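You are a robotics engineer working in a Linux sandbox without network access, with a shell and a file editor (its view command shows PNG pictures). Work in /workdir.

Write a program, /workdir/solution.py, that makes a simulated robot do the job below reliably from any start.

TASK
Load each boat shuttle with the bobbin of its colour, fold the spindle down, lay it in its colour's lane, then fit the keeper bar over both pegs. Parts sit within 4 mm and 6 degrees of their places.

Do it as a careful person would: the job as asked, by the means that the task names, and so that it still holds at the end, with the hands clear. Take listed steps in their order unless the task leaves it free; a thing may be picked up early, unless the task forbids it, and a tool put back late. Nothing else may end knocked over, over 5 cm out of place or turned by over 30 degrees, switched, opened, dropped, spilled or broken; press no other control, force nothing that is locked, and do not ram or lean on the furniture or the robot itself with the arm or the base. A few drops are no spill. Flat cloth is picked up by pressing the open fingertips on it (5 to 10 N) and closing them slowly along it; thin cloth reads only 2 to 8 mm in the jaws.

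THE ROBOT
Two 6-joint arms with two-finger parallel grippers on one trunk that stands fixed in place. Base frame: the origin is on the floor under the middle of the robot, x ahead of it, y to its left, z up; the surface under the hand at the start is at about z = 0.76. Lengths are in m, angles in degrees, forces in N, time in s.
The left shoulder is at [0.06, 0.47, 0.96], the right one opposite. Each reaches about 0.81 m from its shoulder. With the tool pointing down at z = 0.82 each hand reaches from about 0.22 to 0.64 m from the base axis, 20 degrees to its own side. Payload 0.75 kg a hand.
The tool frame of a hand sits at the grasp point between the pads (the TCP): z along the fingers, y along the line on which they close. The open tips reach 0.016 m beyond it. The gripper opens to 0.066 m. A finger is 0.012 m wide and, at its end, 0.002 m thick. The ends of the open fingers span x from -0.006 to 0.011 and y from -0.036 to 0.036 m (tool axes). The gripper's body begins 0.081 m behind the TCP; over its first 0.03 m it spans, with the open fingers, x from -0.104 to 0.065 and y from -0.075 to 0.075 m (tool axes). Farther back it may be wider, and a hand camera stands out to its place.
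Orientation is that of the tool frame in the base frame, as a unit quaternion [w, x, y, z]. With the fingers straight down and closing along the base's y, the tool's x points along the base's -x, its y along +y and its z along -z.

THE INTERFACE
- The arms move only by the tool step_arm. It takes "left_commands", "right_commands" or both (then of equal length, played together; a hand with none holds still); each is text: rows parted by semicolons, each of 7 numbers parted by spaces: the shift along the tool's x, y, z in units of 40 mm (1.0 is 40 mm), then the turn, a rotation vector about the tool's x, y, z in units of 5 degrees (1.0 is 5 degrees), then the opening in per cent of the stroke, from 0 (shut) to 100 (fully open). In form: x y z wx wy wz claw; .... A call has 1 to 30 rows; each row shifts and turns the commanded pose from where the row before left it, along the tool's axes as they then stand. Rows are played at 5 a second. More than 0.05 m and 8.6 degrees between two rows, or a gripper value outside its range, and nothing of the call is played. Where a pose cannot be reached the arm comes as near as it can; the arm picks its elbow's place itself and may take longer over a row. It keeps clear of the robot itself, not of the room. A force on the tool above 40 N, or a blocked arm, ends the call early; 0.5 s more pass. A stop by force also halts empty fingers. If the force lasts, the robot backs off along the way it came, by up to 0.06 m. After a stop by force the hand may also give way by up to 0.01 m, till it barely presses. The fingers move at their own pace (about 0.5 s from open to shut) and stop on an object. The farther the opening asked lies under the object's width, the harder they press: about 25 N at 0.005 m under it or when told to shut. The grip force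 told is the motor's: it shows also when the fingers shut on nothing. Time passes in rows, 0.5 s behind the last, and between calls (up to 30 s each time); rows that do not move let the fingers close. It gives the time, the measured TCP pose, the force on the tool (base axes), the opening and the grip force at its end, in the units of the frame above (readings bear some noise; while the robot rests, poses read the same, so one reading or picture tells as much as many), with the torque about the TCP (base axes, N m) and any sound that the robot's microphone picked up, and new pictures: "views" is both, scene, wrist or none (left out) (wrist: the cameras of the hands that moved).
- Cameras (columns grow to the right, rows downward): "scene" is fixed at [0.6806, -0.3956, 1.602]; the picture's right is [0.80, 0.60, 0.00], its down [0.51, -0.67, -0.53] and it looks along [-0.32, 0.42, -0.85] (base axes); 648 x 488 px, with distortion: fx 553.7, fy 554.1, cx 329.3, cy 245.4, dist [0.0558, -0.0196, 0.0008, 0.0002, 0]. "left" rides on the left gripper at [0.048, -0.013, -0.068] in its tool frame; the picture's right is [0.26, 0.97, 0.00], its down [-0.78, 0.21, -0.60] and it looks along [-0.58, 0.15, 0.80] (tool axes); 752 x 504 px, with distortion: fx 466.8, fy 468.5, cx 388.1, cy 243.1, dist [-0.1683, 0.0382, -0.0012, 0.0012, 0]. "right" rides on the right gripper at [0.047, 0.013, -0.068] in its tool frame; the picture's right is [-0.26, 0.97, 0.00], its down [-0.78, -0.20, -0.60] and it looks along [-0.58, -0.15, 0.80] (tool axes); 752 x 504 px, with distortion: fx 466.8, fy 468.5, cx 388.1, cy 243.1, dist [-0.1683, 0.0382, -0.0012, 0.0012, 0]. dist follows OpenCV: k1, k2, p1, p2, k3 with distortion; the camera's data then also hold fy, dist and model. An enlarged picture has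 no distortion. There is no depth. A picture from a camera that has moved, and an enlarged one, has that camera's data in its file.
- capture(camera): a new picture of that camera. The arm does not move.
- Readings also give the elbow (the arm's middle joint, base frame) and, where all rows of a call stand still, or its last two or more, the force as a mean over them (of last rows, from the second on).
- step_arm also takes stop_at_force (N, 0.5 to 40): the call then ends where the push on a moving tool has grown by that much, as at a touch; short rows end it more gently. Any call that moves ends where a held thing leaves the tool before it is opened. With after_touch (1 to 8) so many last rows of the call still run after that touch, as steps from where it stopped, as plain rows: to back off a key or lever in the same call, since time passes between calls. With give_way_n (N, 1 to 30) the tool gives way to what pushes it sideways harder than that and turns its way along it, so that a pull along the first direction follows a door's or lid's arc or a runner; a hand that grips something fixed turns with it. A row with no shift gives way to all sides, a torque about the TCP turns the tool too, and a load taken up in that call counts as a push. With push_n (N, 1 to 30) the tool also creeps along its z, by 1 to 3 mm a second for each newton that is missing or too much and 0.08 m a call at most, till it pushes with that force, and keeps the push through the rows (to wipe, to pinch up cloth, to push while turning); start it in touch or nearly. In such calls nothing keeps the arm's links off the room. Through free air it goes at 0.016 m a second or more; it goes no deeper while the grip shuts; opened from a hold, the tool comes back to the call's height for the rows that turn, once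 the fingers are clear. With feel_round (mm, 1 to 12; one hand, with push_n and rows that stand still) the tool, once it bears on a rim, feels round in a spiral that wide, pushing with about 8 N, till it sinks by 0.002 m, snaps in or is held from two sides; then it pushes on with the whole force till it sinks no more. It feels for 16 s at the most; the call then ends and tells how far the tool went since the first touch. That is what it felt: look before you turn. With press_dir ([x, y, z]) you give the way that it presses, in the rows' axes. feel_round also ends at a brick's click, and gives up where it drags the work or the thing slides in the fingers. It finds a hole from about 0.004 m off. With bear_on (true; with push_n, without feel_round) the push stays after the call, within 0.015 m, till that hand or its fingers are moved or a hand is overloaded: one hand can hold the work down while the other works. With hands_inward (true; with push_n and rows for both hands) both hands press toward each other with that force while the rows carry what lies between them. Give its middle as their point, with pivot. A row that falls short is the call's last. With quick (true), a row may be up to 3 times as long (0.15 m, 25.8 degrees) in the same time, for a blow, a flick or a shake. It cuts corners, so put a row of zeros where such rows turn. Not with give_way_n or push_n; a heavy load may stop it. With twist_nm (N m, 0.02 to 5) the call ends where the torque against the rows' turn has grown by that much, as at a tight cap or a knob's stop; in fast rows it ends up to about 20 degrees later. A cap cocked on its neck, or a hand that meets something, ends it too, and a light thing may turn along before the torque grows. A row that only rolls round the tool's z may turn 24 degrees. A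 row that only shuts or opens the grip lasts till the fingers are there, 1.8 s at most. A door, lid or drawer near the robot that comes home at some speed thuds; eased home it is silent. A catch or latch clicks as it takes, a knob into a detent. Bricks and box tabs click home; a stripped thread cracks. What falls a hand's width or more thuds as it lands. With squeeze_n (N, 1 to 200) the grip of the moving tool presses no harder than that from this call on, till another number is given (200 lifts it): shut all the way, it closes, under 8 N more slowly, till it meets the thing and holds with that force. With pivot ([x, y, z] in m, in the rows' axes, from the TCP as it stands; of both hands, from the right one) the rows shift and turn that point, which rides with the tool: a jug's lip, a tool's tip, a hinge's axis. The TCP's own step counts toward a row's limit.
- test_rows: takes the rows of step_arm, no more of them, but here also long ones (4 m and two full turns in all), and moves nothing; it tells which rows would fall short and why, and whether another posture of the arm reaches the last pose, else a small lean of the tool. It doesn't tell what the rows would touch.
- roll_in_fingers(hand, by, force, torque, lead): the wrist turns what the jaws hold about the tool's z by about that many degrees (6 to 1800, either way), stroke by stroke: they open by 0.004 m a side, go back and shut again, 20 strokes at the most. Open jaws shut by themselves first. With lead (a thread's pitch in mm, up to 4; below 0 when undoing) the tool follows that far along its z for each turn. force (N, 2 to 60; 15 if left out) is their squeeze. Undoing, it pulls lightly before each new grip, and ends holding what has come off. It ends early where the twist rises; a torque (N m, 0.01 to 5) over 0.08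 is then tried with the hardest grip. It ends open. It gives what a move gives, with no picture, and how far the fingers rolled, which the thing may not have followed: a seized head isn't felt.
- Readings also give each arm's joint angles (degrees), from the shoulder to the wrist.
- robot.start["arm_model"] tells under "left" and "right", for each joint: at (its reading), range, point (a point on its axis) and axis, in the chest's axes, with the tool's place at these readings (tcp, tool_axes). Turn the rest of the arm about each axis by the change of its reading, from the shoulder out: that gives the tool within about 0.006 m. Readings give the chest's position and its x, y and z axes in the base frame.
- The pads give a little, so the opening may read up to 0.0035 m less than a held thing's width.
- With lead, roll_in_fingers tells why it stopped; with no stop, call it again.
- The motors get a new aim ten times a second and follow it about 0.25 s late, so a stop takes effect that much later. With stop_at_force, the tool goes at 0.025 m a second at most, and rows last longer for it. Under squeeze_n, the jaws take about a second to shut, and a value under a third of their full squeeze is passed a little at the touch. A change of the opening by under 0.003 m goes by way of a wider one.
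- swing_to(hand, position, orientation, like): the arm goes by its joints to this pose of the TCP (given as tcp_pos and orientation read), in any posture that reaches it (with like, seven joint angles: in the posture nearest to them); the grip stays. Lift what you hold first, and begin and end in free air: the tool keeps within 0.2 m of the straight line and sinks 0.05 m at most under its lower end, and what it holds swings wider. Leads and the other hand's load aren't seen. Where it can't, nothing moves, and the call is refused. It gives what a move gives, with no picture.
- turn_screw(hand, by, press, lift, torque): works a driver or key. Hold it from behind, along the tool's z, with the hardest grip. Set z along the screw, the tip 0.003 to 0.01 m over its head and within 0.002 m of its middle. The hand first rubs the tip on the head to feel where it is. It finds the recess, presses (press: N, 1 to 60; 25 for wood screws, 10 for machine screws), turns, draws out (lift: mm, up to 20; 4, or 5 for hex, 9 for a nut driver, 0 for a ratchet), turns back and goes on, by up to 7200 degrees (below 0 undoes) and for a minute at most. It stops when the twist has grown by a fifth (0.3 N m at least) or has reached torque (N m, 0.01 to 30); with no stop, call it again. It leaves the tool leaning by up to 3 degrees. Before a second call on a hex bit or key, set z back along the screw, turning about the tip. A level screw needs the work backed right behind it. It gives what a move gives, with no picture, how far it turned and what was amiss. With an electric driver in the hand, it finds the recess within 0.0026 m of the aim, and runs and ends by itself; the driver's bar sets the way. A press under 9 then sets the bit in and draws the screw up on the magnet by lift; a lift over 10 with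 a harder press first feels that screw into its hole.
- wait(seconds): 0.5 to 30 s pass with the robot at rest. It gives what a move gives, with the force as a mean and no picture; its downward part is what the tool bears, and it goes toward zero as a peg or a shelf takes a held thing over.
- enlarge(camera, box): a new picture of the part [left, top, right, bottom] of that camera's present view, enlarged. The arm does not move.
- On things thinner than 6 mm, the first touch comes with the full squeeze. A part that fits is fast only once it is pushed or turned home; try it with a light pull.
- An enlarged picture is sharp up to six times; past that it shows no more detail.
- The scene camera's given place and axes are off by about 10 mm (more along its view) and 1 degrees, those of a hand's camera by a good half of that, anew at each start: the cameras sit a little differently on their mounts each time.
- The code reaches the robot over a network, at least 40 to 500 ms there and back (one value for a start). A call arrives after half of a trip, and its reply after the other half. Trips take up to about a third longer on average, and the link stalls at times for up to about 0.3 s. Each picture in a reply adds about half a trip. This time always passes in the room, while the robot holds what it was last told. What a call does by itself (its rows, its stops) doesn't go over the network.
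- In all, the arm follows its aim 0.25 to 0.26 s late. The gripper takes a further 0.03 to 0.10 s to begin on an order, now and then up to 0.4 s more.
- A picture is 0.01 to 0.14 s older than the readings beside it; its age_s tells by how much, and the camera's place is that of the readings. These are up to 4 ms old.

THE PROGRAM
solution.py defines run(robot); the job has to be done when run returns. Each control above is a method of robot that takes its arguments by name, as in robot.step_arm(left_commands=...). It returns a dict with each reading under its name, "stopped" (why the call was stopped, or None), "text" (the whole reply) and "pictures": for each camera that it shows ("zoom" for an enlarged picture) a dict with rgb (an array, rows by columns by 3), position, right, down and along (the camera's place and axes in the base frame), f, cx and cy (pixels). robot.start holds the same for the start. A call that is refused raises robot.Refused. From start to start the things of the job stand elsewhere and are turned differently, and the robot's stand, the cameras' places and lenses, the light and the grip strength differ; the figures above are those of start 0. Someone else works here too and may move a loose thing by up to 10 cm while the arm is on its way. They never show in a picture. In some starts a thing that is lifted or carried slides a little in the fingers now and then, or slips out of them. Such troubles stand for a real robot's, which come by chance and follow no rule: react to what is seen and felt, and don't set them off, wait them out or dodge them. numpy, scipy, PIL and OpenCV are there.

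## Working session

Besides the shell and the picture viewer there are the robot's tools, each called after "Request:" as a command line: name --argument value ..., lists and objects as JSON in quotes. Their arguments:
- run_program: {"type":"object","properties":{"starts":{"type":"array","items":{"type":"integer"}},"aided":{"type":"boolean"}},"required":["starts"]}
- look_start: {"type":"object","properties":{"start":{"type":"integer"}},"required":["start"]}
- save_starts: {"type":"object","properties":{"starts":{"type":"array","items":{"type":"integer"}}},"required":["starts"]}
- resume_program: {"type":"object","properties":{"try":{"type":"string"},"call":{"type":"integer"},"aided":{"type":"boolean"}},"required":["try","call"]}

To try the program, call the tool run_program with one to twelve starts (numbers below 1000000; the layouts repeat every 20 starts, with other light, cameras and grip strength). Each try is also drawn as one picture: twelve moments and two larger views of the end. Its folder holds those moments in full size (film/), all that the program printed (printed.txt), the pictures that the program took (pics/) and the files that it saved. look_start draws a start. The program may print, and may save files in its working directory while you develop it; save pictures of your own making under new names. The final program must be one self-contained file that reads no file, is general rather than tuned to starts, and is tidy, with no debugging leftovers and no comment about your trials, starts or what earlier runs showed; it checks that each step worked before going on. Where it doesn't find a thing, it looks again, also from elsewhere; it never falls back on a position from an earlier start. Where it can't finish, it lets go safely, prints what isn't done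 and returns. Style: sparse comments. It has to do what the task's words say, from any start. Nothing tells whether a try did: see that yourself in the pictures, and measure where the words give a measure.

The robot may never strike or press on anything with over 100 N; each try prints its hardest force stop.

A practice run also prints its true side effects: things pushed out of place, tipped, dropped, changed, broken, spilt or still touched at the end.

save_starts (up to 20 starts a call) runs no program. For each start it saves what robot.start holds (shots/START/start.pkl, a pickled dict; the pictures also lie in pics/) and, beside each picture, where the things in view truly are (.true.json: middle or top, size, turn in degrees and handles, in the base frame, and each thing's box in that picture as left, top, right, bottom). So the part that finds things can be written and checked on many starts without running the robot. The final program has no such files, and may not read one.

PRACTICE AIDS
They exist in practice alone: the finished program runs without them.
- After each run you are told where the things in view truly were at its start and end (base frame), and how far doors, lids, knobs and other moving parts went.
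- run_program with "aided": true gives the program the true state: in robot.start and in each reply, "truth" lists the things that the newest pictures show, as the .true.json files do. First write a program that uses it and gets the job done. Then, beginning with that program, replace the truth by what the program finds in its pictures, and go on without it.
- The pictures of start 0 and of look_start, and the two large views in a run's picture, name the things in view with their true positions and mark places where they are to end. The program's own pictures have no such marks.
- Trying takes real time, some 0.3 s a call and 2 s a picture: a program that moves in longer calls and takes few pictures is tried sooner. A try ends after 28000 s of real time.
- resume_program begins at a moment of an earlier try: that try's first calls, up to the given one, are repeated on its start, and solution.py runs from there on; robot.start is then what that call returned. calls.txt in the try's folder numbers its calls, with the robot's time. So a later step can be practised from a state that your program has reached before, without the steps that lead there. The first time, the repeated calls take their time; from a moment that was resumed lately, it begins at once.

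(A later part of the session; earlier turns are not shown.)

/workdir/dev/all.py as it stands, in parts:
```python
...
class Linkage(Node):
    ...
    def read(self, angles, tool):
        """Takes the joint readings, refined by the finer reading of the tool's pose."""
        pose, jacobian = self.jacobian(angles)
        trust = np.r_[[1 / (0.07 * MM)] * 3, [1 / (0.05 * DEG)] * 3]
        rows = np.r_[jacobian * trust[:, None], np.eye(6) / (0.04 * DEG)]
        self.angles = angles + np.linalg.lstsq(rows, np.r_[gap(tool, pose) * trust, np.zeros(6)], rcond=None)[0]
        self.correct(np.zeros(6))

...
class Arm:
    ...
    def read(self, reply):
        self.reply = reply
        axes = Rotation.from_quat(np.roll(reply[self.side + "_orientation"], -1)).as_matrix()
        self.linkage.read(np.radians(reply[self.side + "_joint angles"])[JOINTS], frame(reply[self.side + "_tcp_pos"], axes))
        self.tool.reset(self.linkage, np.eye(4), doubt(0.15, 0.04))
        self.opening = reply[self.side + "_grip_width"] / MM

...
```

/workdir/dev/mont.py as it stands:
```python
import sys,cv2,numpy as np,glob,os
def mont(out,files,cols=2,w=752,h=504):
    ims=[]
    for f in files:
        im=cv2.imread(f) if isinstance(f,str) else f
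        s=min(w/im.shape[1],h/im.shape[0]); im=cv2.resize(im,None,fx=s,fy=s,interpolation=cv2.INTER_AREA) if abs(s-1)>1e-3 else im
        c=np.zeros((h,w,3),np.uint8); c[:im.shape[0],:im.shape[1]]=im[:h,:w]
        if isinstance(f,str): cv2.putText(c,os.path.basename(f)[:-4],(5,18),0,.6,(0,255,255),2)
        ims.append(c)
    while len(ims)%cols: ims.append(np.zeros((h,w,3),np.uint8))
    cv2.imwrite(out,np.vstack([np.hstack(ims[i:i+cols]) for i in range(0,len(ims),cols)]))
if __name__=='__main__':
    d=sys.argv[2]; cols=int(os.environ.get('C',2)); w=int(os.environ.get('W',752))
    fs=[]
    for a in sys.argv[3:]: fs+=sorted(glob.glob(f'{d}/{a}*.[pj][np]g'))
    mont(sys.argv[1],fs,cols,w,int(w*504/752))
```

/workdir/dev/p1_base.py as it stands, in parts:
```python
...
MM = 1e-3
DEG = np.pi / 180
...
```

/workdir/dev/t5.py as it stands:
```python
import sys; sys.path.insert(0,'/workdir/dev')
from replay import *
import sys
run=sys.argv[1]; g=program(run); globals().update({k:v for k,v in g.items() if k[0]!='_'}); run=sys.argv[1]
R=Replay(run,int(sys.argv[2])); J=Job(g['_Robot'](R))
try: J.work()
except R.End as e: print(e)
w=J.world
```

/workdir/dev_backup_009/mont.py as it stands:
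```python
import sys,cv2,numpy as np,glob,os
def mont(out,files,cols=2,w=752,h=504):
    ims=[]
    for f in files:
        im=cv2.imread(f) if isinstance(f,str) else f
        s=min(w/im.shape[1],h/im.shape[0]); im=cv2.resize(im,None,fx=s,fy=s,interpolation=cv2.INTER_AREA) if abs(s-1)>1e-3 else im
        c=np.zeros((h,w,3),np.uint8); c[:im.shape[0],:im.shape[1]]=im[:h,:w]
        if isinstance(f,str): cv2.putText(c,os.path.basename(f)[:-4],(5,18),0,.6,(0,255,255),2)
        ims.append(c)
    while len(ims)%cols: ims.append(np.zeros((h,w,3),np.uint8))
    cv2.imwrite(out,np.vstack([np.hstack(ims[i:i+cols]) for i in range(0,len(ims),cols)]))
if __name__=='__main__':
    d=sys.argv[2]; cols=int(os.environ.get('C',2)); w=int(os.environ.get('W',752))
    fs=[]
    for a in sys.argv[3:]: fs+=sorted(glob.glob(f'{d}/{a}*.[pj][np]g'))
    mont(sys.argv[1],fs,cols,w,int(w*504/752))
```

```bash
cd /workdir; ls runs/010_start6 runs/010_start4; grep -n "" runs/010_start6/log.txt | sed -n '150,260p' | cut -c1-220
```

```text
runs/010_start4:
calls.txt
film
film.png
log.txt
moves.pkl
ov
pics
printed.txt
rec.pkl
solution.py

runs/010_start6:
calls.txt
film
film.png
log.txt
moves.pkl
ov
pics
printed.txt
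rec.pkl
solution.py
150:176   295   settle 2 [-0.05  0.98 -0.48]
151:177   296   grip (0,) -> 34.9 29.9 tilt 0 q [ 30.  19. 123.   0.  37.  29.]
152:179   299   pic left push[75/77 x0 0.6mm 0.6d]
153:181   304   pic left push[68/77 x0 0.2mm 0.2d] hid:ra
154:182   304   pic scene ra[100/118 x1 0.3mm 0.1d] push[47/48 x1 0.4mm 0.4d]
155:184   309   pic left push[72/77 x1 0.4mm 0.3d] hid:ra
156:185   309   pic scene ra[55/73 x1 0.3mm 0.1d] hid:push
157:186   311   settle 1 [ 0.19 -0.4   0.37  0.39 -0.39 -0.36]
158:187   312 stage (-2.5, 7) [-2.26 -2.74  6.12 -9.65  2.2  -0.07] [-8.7, 8.5, 1.3]
159:188   313 stage (2, 7) [ 1.   -0.24  5.42 -9.57  2.15  0.05] [-10.5, 10.5, 1.1]
160:189   316 stage (2, 3, 0.3) [ 0.82  0.    0.32 -3.3   0.73  0.21] [8.8, -8.8, -3.0]
161:190   318 stage (0.5, -0.5, 0) [ 0.96 -0.1   0.03 -0.47  0.05  0.1 ] [6.8, -6.5, 0.0]
162:191   318   pic scene ra[41/56 x5 0.5mm 0.1d] push[36/36 x1 0.3mm 0.4d]
163:191   318 held [ 0.83 -0.12 -0.03 -0.54  0.03  0.1 ]
164:192   320   grip (45,) -> 45.1 0.0 tilt 1 q [ 45.  43.  77.   1.  60. 137.]
165:194   323   pic left ra[53/61 x4 0.5mm 0.1d] push[68/74 x4 0.9mm 1.6d]
166:195   323   pic scene ra[82/92 x5 0.6mm 0.1d] push[78/78 x1 0.6mm 0.6d]
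167:195   323 laid [ 0.83  0.33 -0.57  0.43  0.38  0.22]
168:195   323 lay teal
169:196   323   pic scene ra[81/91 x4 0.5mm 0.1d]
170:196   323 pick left teal shuttle rack
171:198   332   pic left tesh[65/73 x2 0.4mm 0.6d]
172:199   332   pic scene tesh[40/46 x1 0.8mm 0.7d]
173:201   336   pic left tesh[73/77 x6 0.4mm 0.8d]
174:201   336   settle 0 [-0.9   0.64  0.95]
175:202   338   grip (0,) -> 35.2 30.0 tilt 0 q [ 36.  27. 108.  -0.  45.  37.]
176:204   340   pic left tesh[74/77 x0 0.5mm 0.5d]
177:206   345   pic left tesh[69/77 x0 0.4mm 0.2d] hid:ra
178:207   345   pic scene ra[148/165 x7 0.5mm 0.1d] tesh[59/59 x4 0.4mm 0.8d]
179:209   349   pic left tesh[66/77 x0 0.2mm 0.2d] hid:ra
180:210   349   pic scene ra[147/163 x7 0.4mm 0.2d] tesh[74/79 x6 0.5mm 0.6d]
181:211   352   settle 1 [-0.33  0.41 -1.    0.04  0.41 -0.6 ]
182:212   353 stage (-2.5, 7) [-2.47 -3.85  5.21 -8.52  1.07  0.47] [-3.7, 7.9, 0.8]
183:213   354 stage (2, 7) [ 1.12  0.59  7.52 -8.55  0.86 -0.04] [5.9, -9.6, -4.7]
184:214   356 stage (2, 3, 0.3) [ 1.15  0.75  2.45 -3.13  0.73 -0.17] [-4.5, 6.6, 0.5]
185:215   358 stage (0.5, -0.5, 0) [-0.62  0.18 -0.28 -0.13  0.04 -0.19] [-3.9, 7.5, 2.0]
186:216   358   pic scene ra[112/126 x1 0.2mm 0.1d] tesh[59/59 x1 0.2mm 0.5d]
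187:216   358 held [-0.61  0.17 -0.3  -0.21  0.04 -0.17]
188:217   361   grip (45,) -> 45.0 0.0 tilt 0 q [ 59.  37.  86.  -1.  57. -29.]
189:219   363   pic left ra[24/31 x2 0.9mm 0.6d] tesh[68/73 x1 0.7mm 0.9d]
190:220   363   pic scene ra[134/153 x1 0.1mm 0.1d] tesh[114/116 x4 0.3mm 1.2d]
191:220   363 laid [-0.89  0.   -0.36 -0.18  0.16 -0.15]
192:220   363 fit_bar
193:221   363   pic scene ra[135/153 x1 0.1mm 0.1d]
194:222   363   pic scene ba[121/135 x0 0.5mm 0.2d]
195:222   363 pass_over bar rack
196:222   363 pick right bar rack
197:225   375   pic right ba[103/135 x8 26.6mm 4.7d]
198:227   379   pic right  hid:ra
199:229   385   pic right  hid:ra
200:231   393   pic right  hid:ra
201:233   401   pic right ba[121/135 x12!64 12.1mm 0.4d]
202:235   408   pic right ba[80/95 x5!39 7.4mm 1.5d]
203:237   416   pic right ba[71/75 x25 4.6mm 2.8d]
204:238   416   pic scene ba[122/135 x3!63 8.9mm 2.1d]
205:240   424   pic right ba[68/78 x19 6.6mm 0.7d]
206:241   424   pic scene ba[119/135 x2 2.3mm 0.1d]
207:243   428   pic right ba[77/82 x5 2.3mm 0.2d]
208:243   428 SETBACK pick the fingers did not get round the bar
209:243   428 recover
210:246   435   pic scene ra[148/168 x8 0.9mm 0.1d] yesh[126/126 x2 0.5mm 0.8d] tesh[120/126 x3 0.8mm 1.2d] push[126/126 x2 0.3mm 0.9d] ba[123/135 x8 1.0mm 0.0d] yebo[40/48 x1 0.2mm 0.3d] tebo[39/48 x1 0.3mm 0.1d] pubo[4
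211:246   435 fit_bar
212:247   435   pic scene ra[144/163 x8 0.6mm 0.0d]
213:248   435   pic scene ba[121/135 x2 1.8mm 0.1d]
214:248   435 pass_over bar rack
215:248   435 pick right bar rack
216:250   448   pic right ba[71/79 x4 2.3mm 0.6d]
217:251   448   pic scene ba[117/135 x1 1.5mm 0.1d]
218:252   451 STOPPED stopped in row 4 (right hand): the force on the tool passed its limit at 46 N (the readings are from after the stop); the commanded pose is now the measured one
219:252   451 SETBACK pick the right arm stopped: stopped in row 4 (right hand): the force on the tool passed its limit at 46 N (the readings are from after the stop); the commanded pose is now the measured one
220:252   451 recover
221:255   457   pic scene ra[147/165 x7 0.6mm 0.1d] yesh[126/126 x4 0.6mm 0.8d] tesh[120/126 x4 0.9mm 1.2d] push[126/126 x4 0.6mm 0.9d] ba[124/135 x7 0.9mm 0.0d] yebo[40/48 x0 0.1mm 0.3d] tebo[38/46 x3 0.5mm 0.0d] pubo[4
222:255   457 fit_bar
223:256   457   pic scene ra[143/163 x6 0.5mm 0.1d]
224:257   457   pic scene ba[121/135 x1 1.5mm 0.1d]
225:257   457 pass_over bar rack
226:257   457 pick right bar rack
227:259   468   pic right ba[71/81 x4 2.1mm 0.6d]
228:260   468   pic scene ba[118/135 x1 1.4mm 0.1d]
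229:261   471 STOPPED stopped in row 5 (right hand): the force on the tool passed its limit at 42 N (the readings are from after the stop); the commanded pose is now the measured one
230:261   471 SETBACK pick the right arm stopped: stopped in row 5 (right hand): the force on the tool passed its limit at 42 N (the readings are from after the stop); the commanded pose is now the measured one
231:261   471 recover
232:264   477   pic scene ra[147/165 x8 0.7mm 0.1d] yesh[126/126 x5 0.6mm 0.8d] tesh[120/126 x5 0.9mm 1.2d] push[126/126 x5 0.6mm 0.8d] ba[123/135 x8 0.9mm 0.0d] yebo[40/48 x0 0.2mm 0.3d] tebo[38/45 x3 0.5mm 0.0d] pubo[4
233:264   477 fit_bar
234:265   477   pic scene ra[144/163 x4 0.4mm 0.1d]
235:266   477   pic scene ba[121/135 x1 1.4mm 0.0d]
236:266   477 pass_over bar rack
237:266   477 pick right bar rack
238:268   489   pic right ba[72/77 x1 0.7mm 0.4d]
239:269   489   pic scene ba[118/135 x1 1.3mm 0.1d]
240:271   493   pic right ba[74/82 x3 1.4mm 0.1d]
241:271   493 SETBACK pick the fingers did not get round the bar
242:271   493 recover
243:274   500   pic scene ra[147/166 x8 0.7mm 0.1d] yesh[126/126 x5 0.7mm 0.8d] tesh[120/126 x5 0.9mm 1.1d] push[126/126 x5 0.7mm 0.8d] ba[122/135 x8 0.9mm 0.0d] yebo[40/48 x1 0.2mm 0.3d] tebo[38/46 x3 0.5mm 0.0d] pubo[4
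244:274   500 fit_bar
245:275   500   pic scene ra[144/163 x4 0.4mm 0.1d]
246:276   500   pic scene ba[121/135 x1 1.3mm 0.0d]
247:276   500 pass_over bar rack
248:276   500 pick right bar rack
249:278   511   pic right ba[72/76 x2 0.2mm 0.4d]
250:279   511   pic scene ba[121/135 x1 1.2mm 0.1d]
251:281   515   pic right ba[76/81 x3 1.3mm 0.1d]
252:281   515 SETBACK pick the fingers did not get round the bar
253:281   515 recover
254:284   521   pic scene ra[148/166 x8 0.7mm 0.1d] yesh[126/126 x5 0.7mm 0.8d] tesh[120/126 x5 0.9mm 1.1d] push[126/126 x5 0.6mm 0.8d] ba[123/135 x8 0.9mm 0.0d] yebo[40/48 x0 0.2mm 0.3d] tebo[38/45 x4 0.5mm 0.0d] pubo[4
255:284   521 fit_bar
256:285   521   pic scene ra[144/163 x4 0.4mm 0.1d]
257:286   521   pic scene ba[121/135 x1 1.2mm 0.0d]
258:286   521 pass_over bar rack
259:286   521 pick right bar rack
260:288   533   pic right ba[70/77 x1 1.0mm 0.4d]
```

```bash
cd /workdir; grep -nE 'SETBACK|lay |recover|grip' runs/010_start4/log.txt | sed -n '1,60p' | cut -c1-150 | tail -32; ls runs/010_start4/ov | tr '\n' ' ' | cut -c1-3000 | tail -c 1500
```

```text
164:189   306   grip (45,) -> 45.1 0.2 tilt 1 q [42. 36. 88.  1. 57. 46.]
168:192   308 lay teal
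176:200   322   grip (0,) -> 35.2 23.3 tilt 0 q [ 31.  23. 117.   1.  41.  31.]
179:203   327 SETBACK lay the left arm stopped: stopped in row 10 (left hand): the held thing left the tool; the commanded pose is now the measured on
180:203   327 recover
182:206   333 lay teal
205:239   402 SETBACK lay cannot find the teal shuttle
206:239   402 recover
208:242   407 lay teal
231:275   477 SETBACK lay cannot find the teal shuttle
232:275   477 recover
234:278   482 lay teal
257:311   548 SETBACK lay cannot find the teal shuttle
258:311   548 recover
260:314   554 lay teal
283:347   616 SETBACK lay cannot find the teal shuttle
284:347   616 recover
286:350   621 lay teal
309:383   688 SETBACK lay cannot find the teal shuttle
310:383   688 recover
340:426   783 SETBACK survey cannot find the teal shuttle or the teal bobbin
363:459   851 SETBACK load cannot find the teal shuttle
364:459   851 recover
388:494   924 SETBACK load cannot find the teal shuttle
389:494   924 recover
413:529   996 SETBACK load cannot find the teal shuttle
414:529   996 recover
438:564  1068 SETBACK load cannot find the teal shuttle
439:564  1068 recover
463:599  1141 SETBACK load cannot find the teal shuttle
464:599  1141 recover
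491:637  1223 SETBACK survey cannot find the teal shuttle or the teal bobbin
220_right.jpg 222_right.jpg 224_right.jpg 226_right.jpg 229_left.jpg 231_left.jpg 233_left.jpg 235_left.jpg 237_left.jpg 239_left.jpg 242_scene.jpg 243_scene.jpg 244_scene.jpg 245_scene.jpg 246_scene.jpg 247_scene.jpg 248_scene.jpg 249_scene.jpg 250_scene.jpg 251_scene.jpg 252_scene.jpg 253_scene.jpg 254_scene.jpg 256_right.jpg 258_right.jpg 260_right.jpg 262_right.jpg 265_left.jpg 267_left.jpg 269_left.jpg 271_left.jpg 273_left.jpg 275_left.jpg 278_scene.jpg 279_scene.jpg 280_scene.jpg 281_scene.jpg 282_scene.jpg 283_scene.jpg 284_scene.jpg 285_scene.jpg 286_scene.jpg 287_scene.jpg 288_scene.jpg 289_scene.jpg 290_scene.jpg 292_right.jpg 294_right.jpg 296_right.jpg 298_right.jpg 301_left.jpg 303_left.jpg 305_left.jpg 307_left.jpg 309_left.jpg 311_left.jpg 314_scene.jpg 315_scene.jpg 316_scene.jpg 317_scene.jpg 318_scene.jpg 319_scene.jpg 320_scene.jpg 321_scene.jpg 322_scene.jpg 323_scene.jpg 324_scene.jpg 325_scene.jpg 326_scene.jpg 328_right.jpg 330_right.jpg 332_right.jpg 334_right.jpg 337_left.jpg 339_left.jpg 341_left.jpg 343_left.jpg 345_left.jpg 347_left.jpg 350_scene.jpg 351_scene.jpg 352_scene.jpg 353_scene.jpg 354_scene.jpg 355_scene.jpg 356_scene.jpg 357_scene.jpg 358_scene.jpg 359_scene.jpg 360_scene.jpg 361_scene.jpg 362_scene.jpg 364_right.jpg 366_right.jpg 368_right.jpg 370_right.jpg 373_left.jpg 375_left.jpg 377_left.jpg 379_left.jpg 381_left.jpg 383_left.jpg 386_scene.jpg 387_scene.jpg 388_scene.jpg 389_scene.jpg 390_scene.jpg 391_scene.jpg 392_scene.jpg 394
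```

```bash
cd /workdir; python3 - <<'E'
import sys; sys.path.insert(0,'dev')
from mont import mont
mont('v/a.png',[f'shots/{i}/pics/000_scene.png' for i in (0,1,2,3,4,5,6,7,8,9,10,11)],4,440,331)
E
```

```text
(no output)
```

View /workdir/v/a.png

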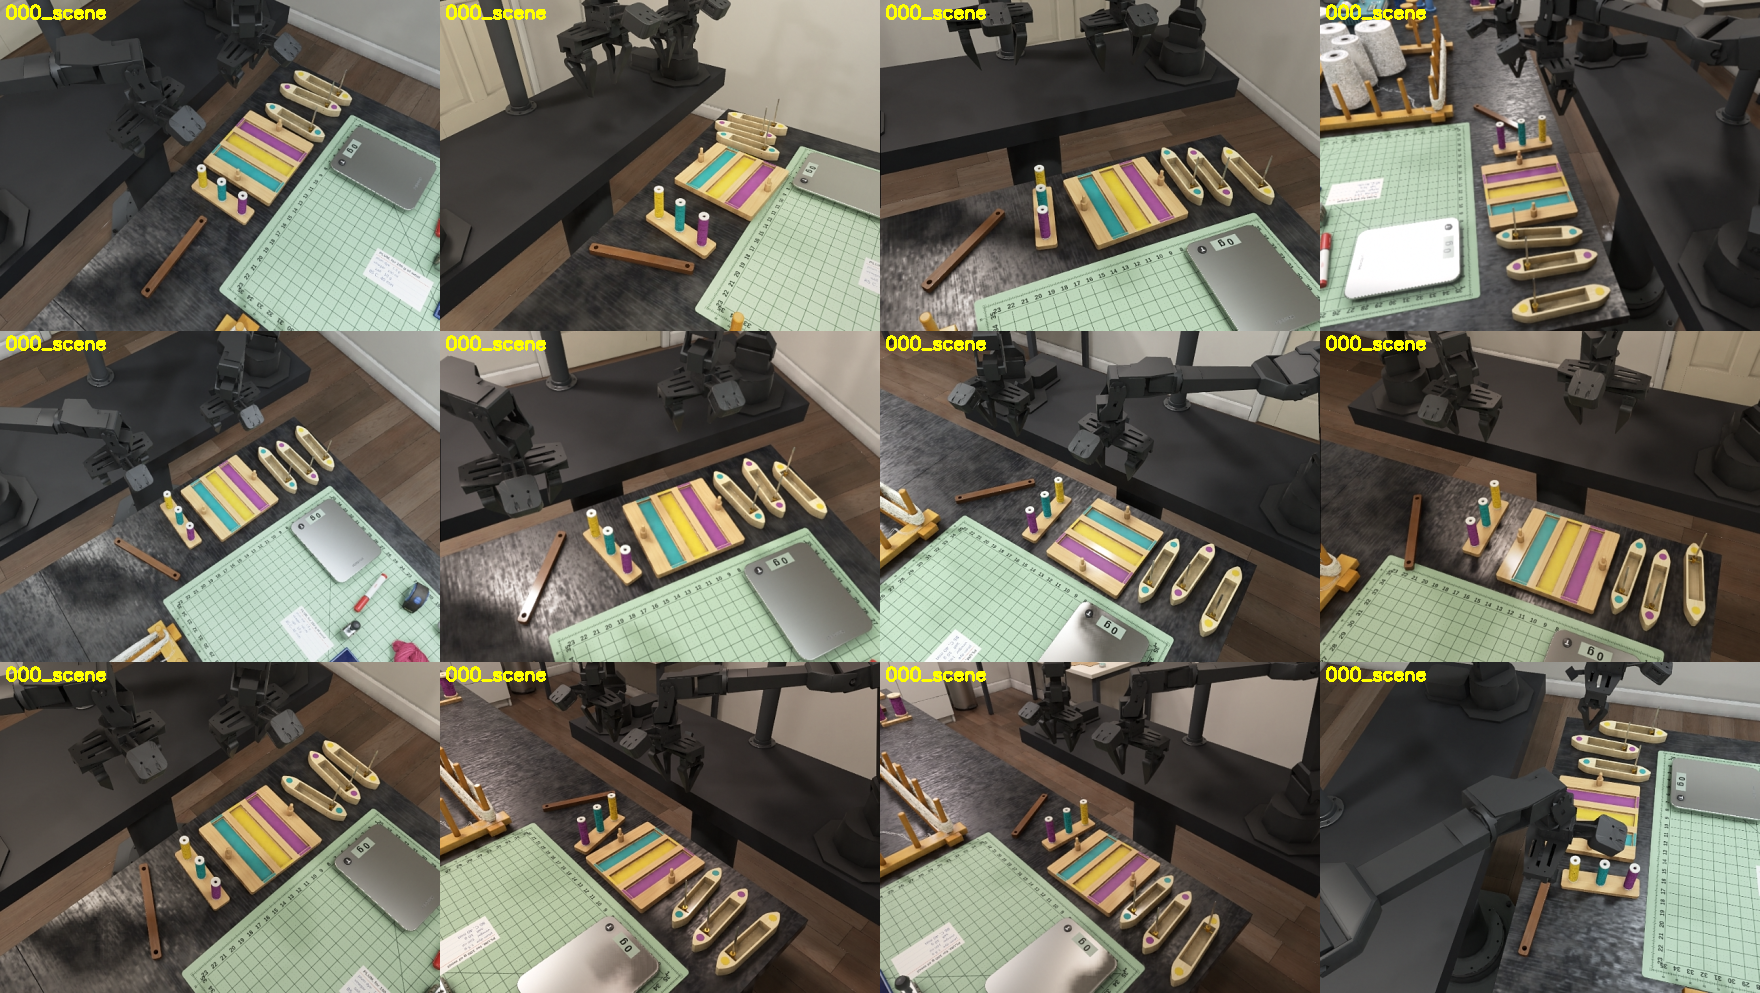

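```bash
cd /workdir; sed -n 166,200p runs/010_start4/log.txt | cut -c1-200; C=3 W=620 python3 dev/mont.py v/a.png runs/010_start4/ov 202 206 207 208 211 237
```

```text
192   308   pic scene ra[175/195 x0 0.2mm 0.1d] push[61/61 x0 0.3mm 0.5d]
192   308 laid [ 0.88  1.12 -0.05  0.36 -0.04 -0.  ]
192   308 lay teal
193   308   pic scene ra[175/195 x0 0.2mm 0.1d]
194   308   pic scene tesh[38/38 x1 0.4mm 0.7d]
194   308 pick left teal shuttle rack
196   316   pic left tesh[116/121 x3 0.3mm 0.3d]
197   316   pic scene tesh[94/94 x1 0.2mm 0.2d]
199   320   pic left tesh[97/123 x4 0.4mm 0.2d]
199   320   settle 0 [-0.84 -0.12 -0.89]
200   322   grip (0,) -> 35.2 23.3 tilt 0 q [ 31.  23. 117.   1.  41.  31.]
202   324   pic left tesh[94/120 x0 0.3mm 0.3d]
203   327 STOPPED stopped in row 10 (left hand): the held thing left the tool; the commanded pose is now the measured one
203   327 SETBACK lay the left arm stopped: stopped in row 10 (left hand): the held thing left the tool; the commanded pose is now the measured one
203   327 recover
206   333   pic scene ra[208/246 x11 1.2mm 0.0d] yesh[91/91 x7 0.9mm 0.5d] push[122/126 x5 1.0mm 0.9d] ba[119/136 x2 0.7mm 0.5d] yebo[33/36 x12!57 1.9mm 0.8d] pubo[41/53 x1 0.3mm 0.2d] hid:tesh MISS:t
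206   333 lay teal
207   333   pic scene ra[220/246 x0 0.2mm 0.1d]
208   333   pic scene  hid:tesh
209   333   pic scene  MISS:tesh
210   333   pic scene  MISS:tesh
211   333   pic scene  MISS:tesh
212   333   pic scene  MISS:tesh
213   333   pic scene  MISS:tesh
214   333   pic scene  MISS:tesh
215   333   pic scene  MISS:tesh
216   333   pic scene  MISS:tesh
217   333   pic scene  MISS:tesh
218   333   pic scene  MISS:tesh
220   359   pic right  MISS:tesh
222   362   pic right  MISS:tesh
224   366   pic right  MISS:tesh
226   370   pic right  MISS:tesh
229   381   pic left  MISS:tesh
231   386   pic left  MISS:tesh
```

View /workdir/v/a.png

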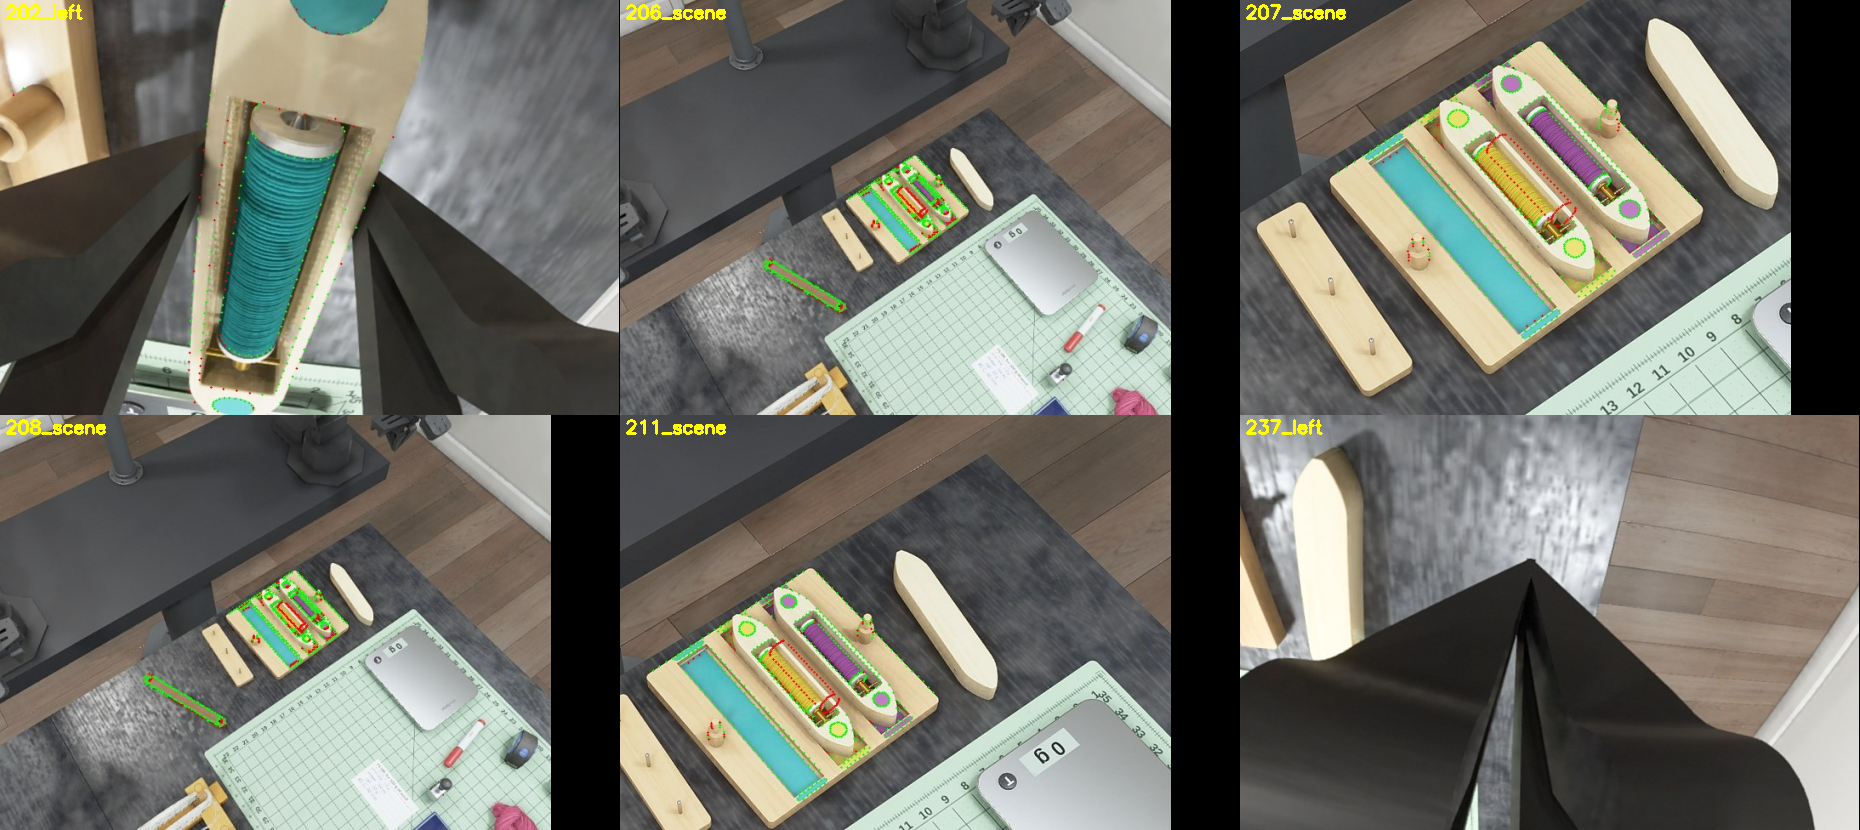

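```bash
cd /workdir; grep -n 'yebo\|fold\|seat' runs/010_start4/log.txt | sed -n 1,40p | cut -c1-230; cat > /tmp/a.py <<'E'
import sys; sys.argv=['t5','010_start4','205']
exec(open('/workdir/dev/t5.py').read())
b=w.bobbins['yellow']; print(b.local, w.spindles['yellow'].angle, np.sqrt(np.diag(w.belief.covariance)[b.slot])/np.repeat([MM,DEG],3), np.sqrt(np.diag(w.belief.covariance)[w.spindles['yellow'].slot])/np.repeat([MM,DEG],3))
E
time python3 /tmp/a.py
```

```text
2:  3     6   pic scene ra[361/397 x1NEW 2.4mm 1.1d] yesh[126/126 x2NEW 14.5mm 3.5d] tesh[126/126 x2NEW 6.5mm 2.1d] push[126/126 x3NEW 1.4mm 3.5d] ba[118/136 x3NEW 32.9mm 4.6d] yebo[81/86 x1NEW 5.8mm 2.4d] tebo[82/86 x0NEW 0.5mm 0
4:  5     6   pic scene ra[370/397 x1 0.5mm 0.1d] ba[134/136 x6 2.0mm 0.5d] yebo[81/87 x0 1.4mm 0.0d] tebo[81/86 x0 1.9mm 0.1d] pubo[82/86 x0 0.4mm 0.1d]
8:  8     6   pic scene yebo[85/87 x12 7.6mm 0.3d]
16: 22    61   pic left yebo[72/72 x2 0.6mm 0.1d]
17: 23    61   pic scene yebo[85/87 x1 0.6mm 0.0d]
18: 25    66   pic left yebo[68/77 x1 0.3mm 0.1d]
21: 31    73   pic left yebo[67/77 x2 1.8mm 0.8d]
22: 33    80   pic left yebo[57/77 x3 0.2mm 0.3d] MISS:yesh
23: 34    80   pic scene yesh[120/123 x1 0.3mm 0.3d] yebo[75/75 x14 2.3mm 0.2d]
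24: 36    84   pic left yebo[53/77 x2 0.2mm 0.1d] hid:yesh
25: 37    84   pic scene yesh[117/123 x0 0.2mm 0.1d] yebo[73/73 x2 0.9mm 0.2d]
31: 42    91   pic scene yesh[101/113 x20 0.8mm 0.3d] yebo[73/74 x1 0.5mm 0.2d]
33: 45    95   pic scene yesh[100/110 x9 0.6mm 0.1d] yebo[83/85 x1 1.6mm 1.0d]
34: 45    95 seat [ 0.39  0.21 13.48] 1.0464619853362314
35: 45    95 fold yellow
36: 46    95   pic scene yesh[101/113 x8 0.5mm 0.2d] yebo[83/85 x0 0.1mm 0.1d]
37: 48   100   pic left  hid:yesh hid:yebo
38: 49   100   pic scene yesh[93/113 x6 0.5mm 0.1d] yebo[63/69 x0 0.2mm 0.0d]
40: 52   105   pic scene yesh[96/105 x3 0.4mm 0.0d] yebo[39/39 x5 0.7mm 0.4d]
41: 52   105 fold 30 30.767734521370265 [[ 1.19 -0.13  1.17]] [7.7, -0.2, -1.4]
42: 54   108   pic scene yesh[74/80 x2 0.2mm 0.0d] yebo[34/42 x7 0.9mm 0.4d]
43: 54   108 fold 65 64.72875483344761 [[ 1.62 -1.98  0.99]] [2.7, 0.5, 2.2]
44: 55   110 fold 93 89.99999999999999 [[ 1.39 -1.77  3.72]] [0.7, 0.6, 8.3]
45: 57   112   pic scene yesh[116/126 x1 0.2mm 0.1d] yebo[47/51 x5 0.4mm 0.1d]
46: 57   112 folded 90.07012342580973 [ 1.37 -0.43 12.  ]
70: 85   152 seat [ 0.29  0.12 13.98] -0.049133246027370445
71: 85   152 fold teal
77: 92   163 fold 30 30.36912411673313 [[ 0.16 -0.59  2.08]] [8.2, -3.0, -1.5]
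79: 94   166 fold 65 64.81012204388618 [[ 1.28 -0.04 -0.58]] [2.5, 0.2, 2.3]
80: 95   169 fold 93 89.99999999999999 [[ 1.27 -1.95  3.17]] [1.5, 1.5, 8.1]
82: 97   170 folded 90.29145844668992 [ 1.2  -0.53 12.19]
106:124   210 seat [ 0.7   0.35 13.22] 0.3811860893338927
107:124   210 fold purple
113:133   225 fold 30 29.817223257225134 [[ 1.35 -0.21  0.48]] [7.7, -1.2, -1.0]
115:135   228 fold 65 61.718458001921675 [[ 1.47 -0.16  3.85]] [1.6, 0.2, 1.9]
116:136   231 fold 93 89.99999999999999 [[1.   0.15 3.25]] [1.0, 0.2, 5.0]
118:138   232 folded 89.94415298569841 [ 1.28 -0.36 12.11]
181:206   333   pic scene ra[208/246 x11 1.2mm 0.0d] yesh[91/91 x7 0.9mm 0.5d] push[122/126 x5 1.0mm 0.9d] ba[119/136 x2 0.7mm 0.5d] yebo[33/36 x12!57 1.9mm 0.8d] pubo[41/53 x1 0.3mm 0.2d] hid:tesh MISS:tebo
207:242   407   pic scene ra[208/246 x8 1.1mm 0.0d] yesh[90/90 x3 0.7mm 0.6d] push[122/126 x2 0.6mm 0.8d] ba[119/136 x2 0.5mm 0.6d] yebo[32/35 x19 1.2mm 0.5d] pubo[41/52 x0 0.1mm 0.2d] MISS:tesh MISS:tebo
233:278   482   pic scene ra[210/246 x7 1.0mm 0.0d] yesh[90/90 x3 0.7mm 0.6d] push[122/126 x2 0.6mm 0.8d] ba[119/136 x1!45 4.7mm 1.7d] yebo[33/37 x19 1.1mm 0.4d] pubo[40/52 x0 0.1mm 0.2d] MISS:tesh MISS:tebo
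Setback: the left arm stopped: stopped in row 10 (left hand): the held thing left the tool; the commanded pose is now the measured one
end
[[ 1.    0.   -0.01  0.  ]
 [ 0.    1.    0.   -0.  ]
 [ 0.01 -0.    1.    0.01]
 [ 0.    0.    0.    1.  ]] 89.87907336999895 [0.14 0.07 0.07 0.06 0.48 0.  ] [0.05 0.05 0.05 0.05 0.5  0.05]
real	1m25.685s
user	2m4.187s
sys	0m1.478s
```

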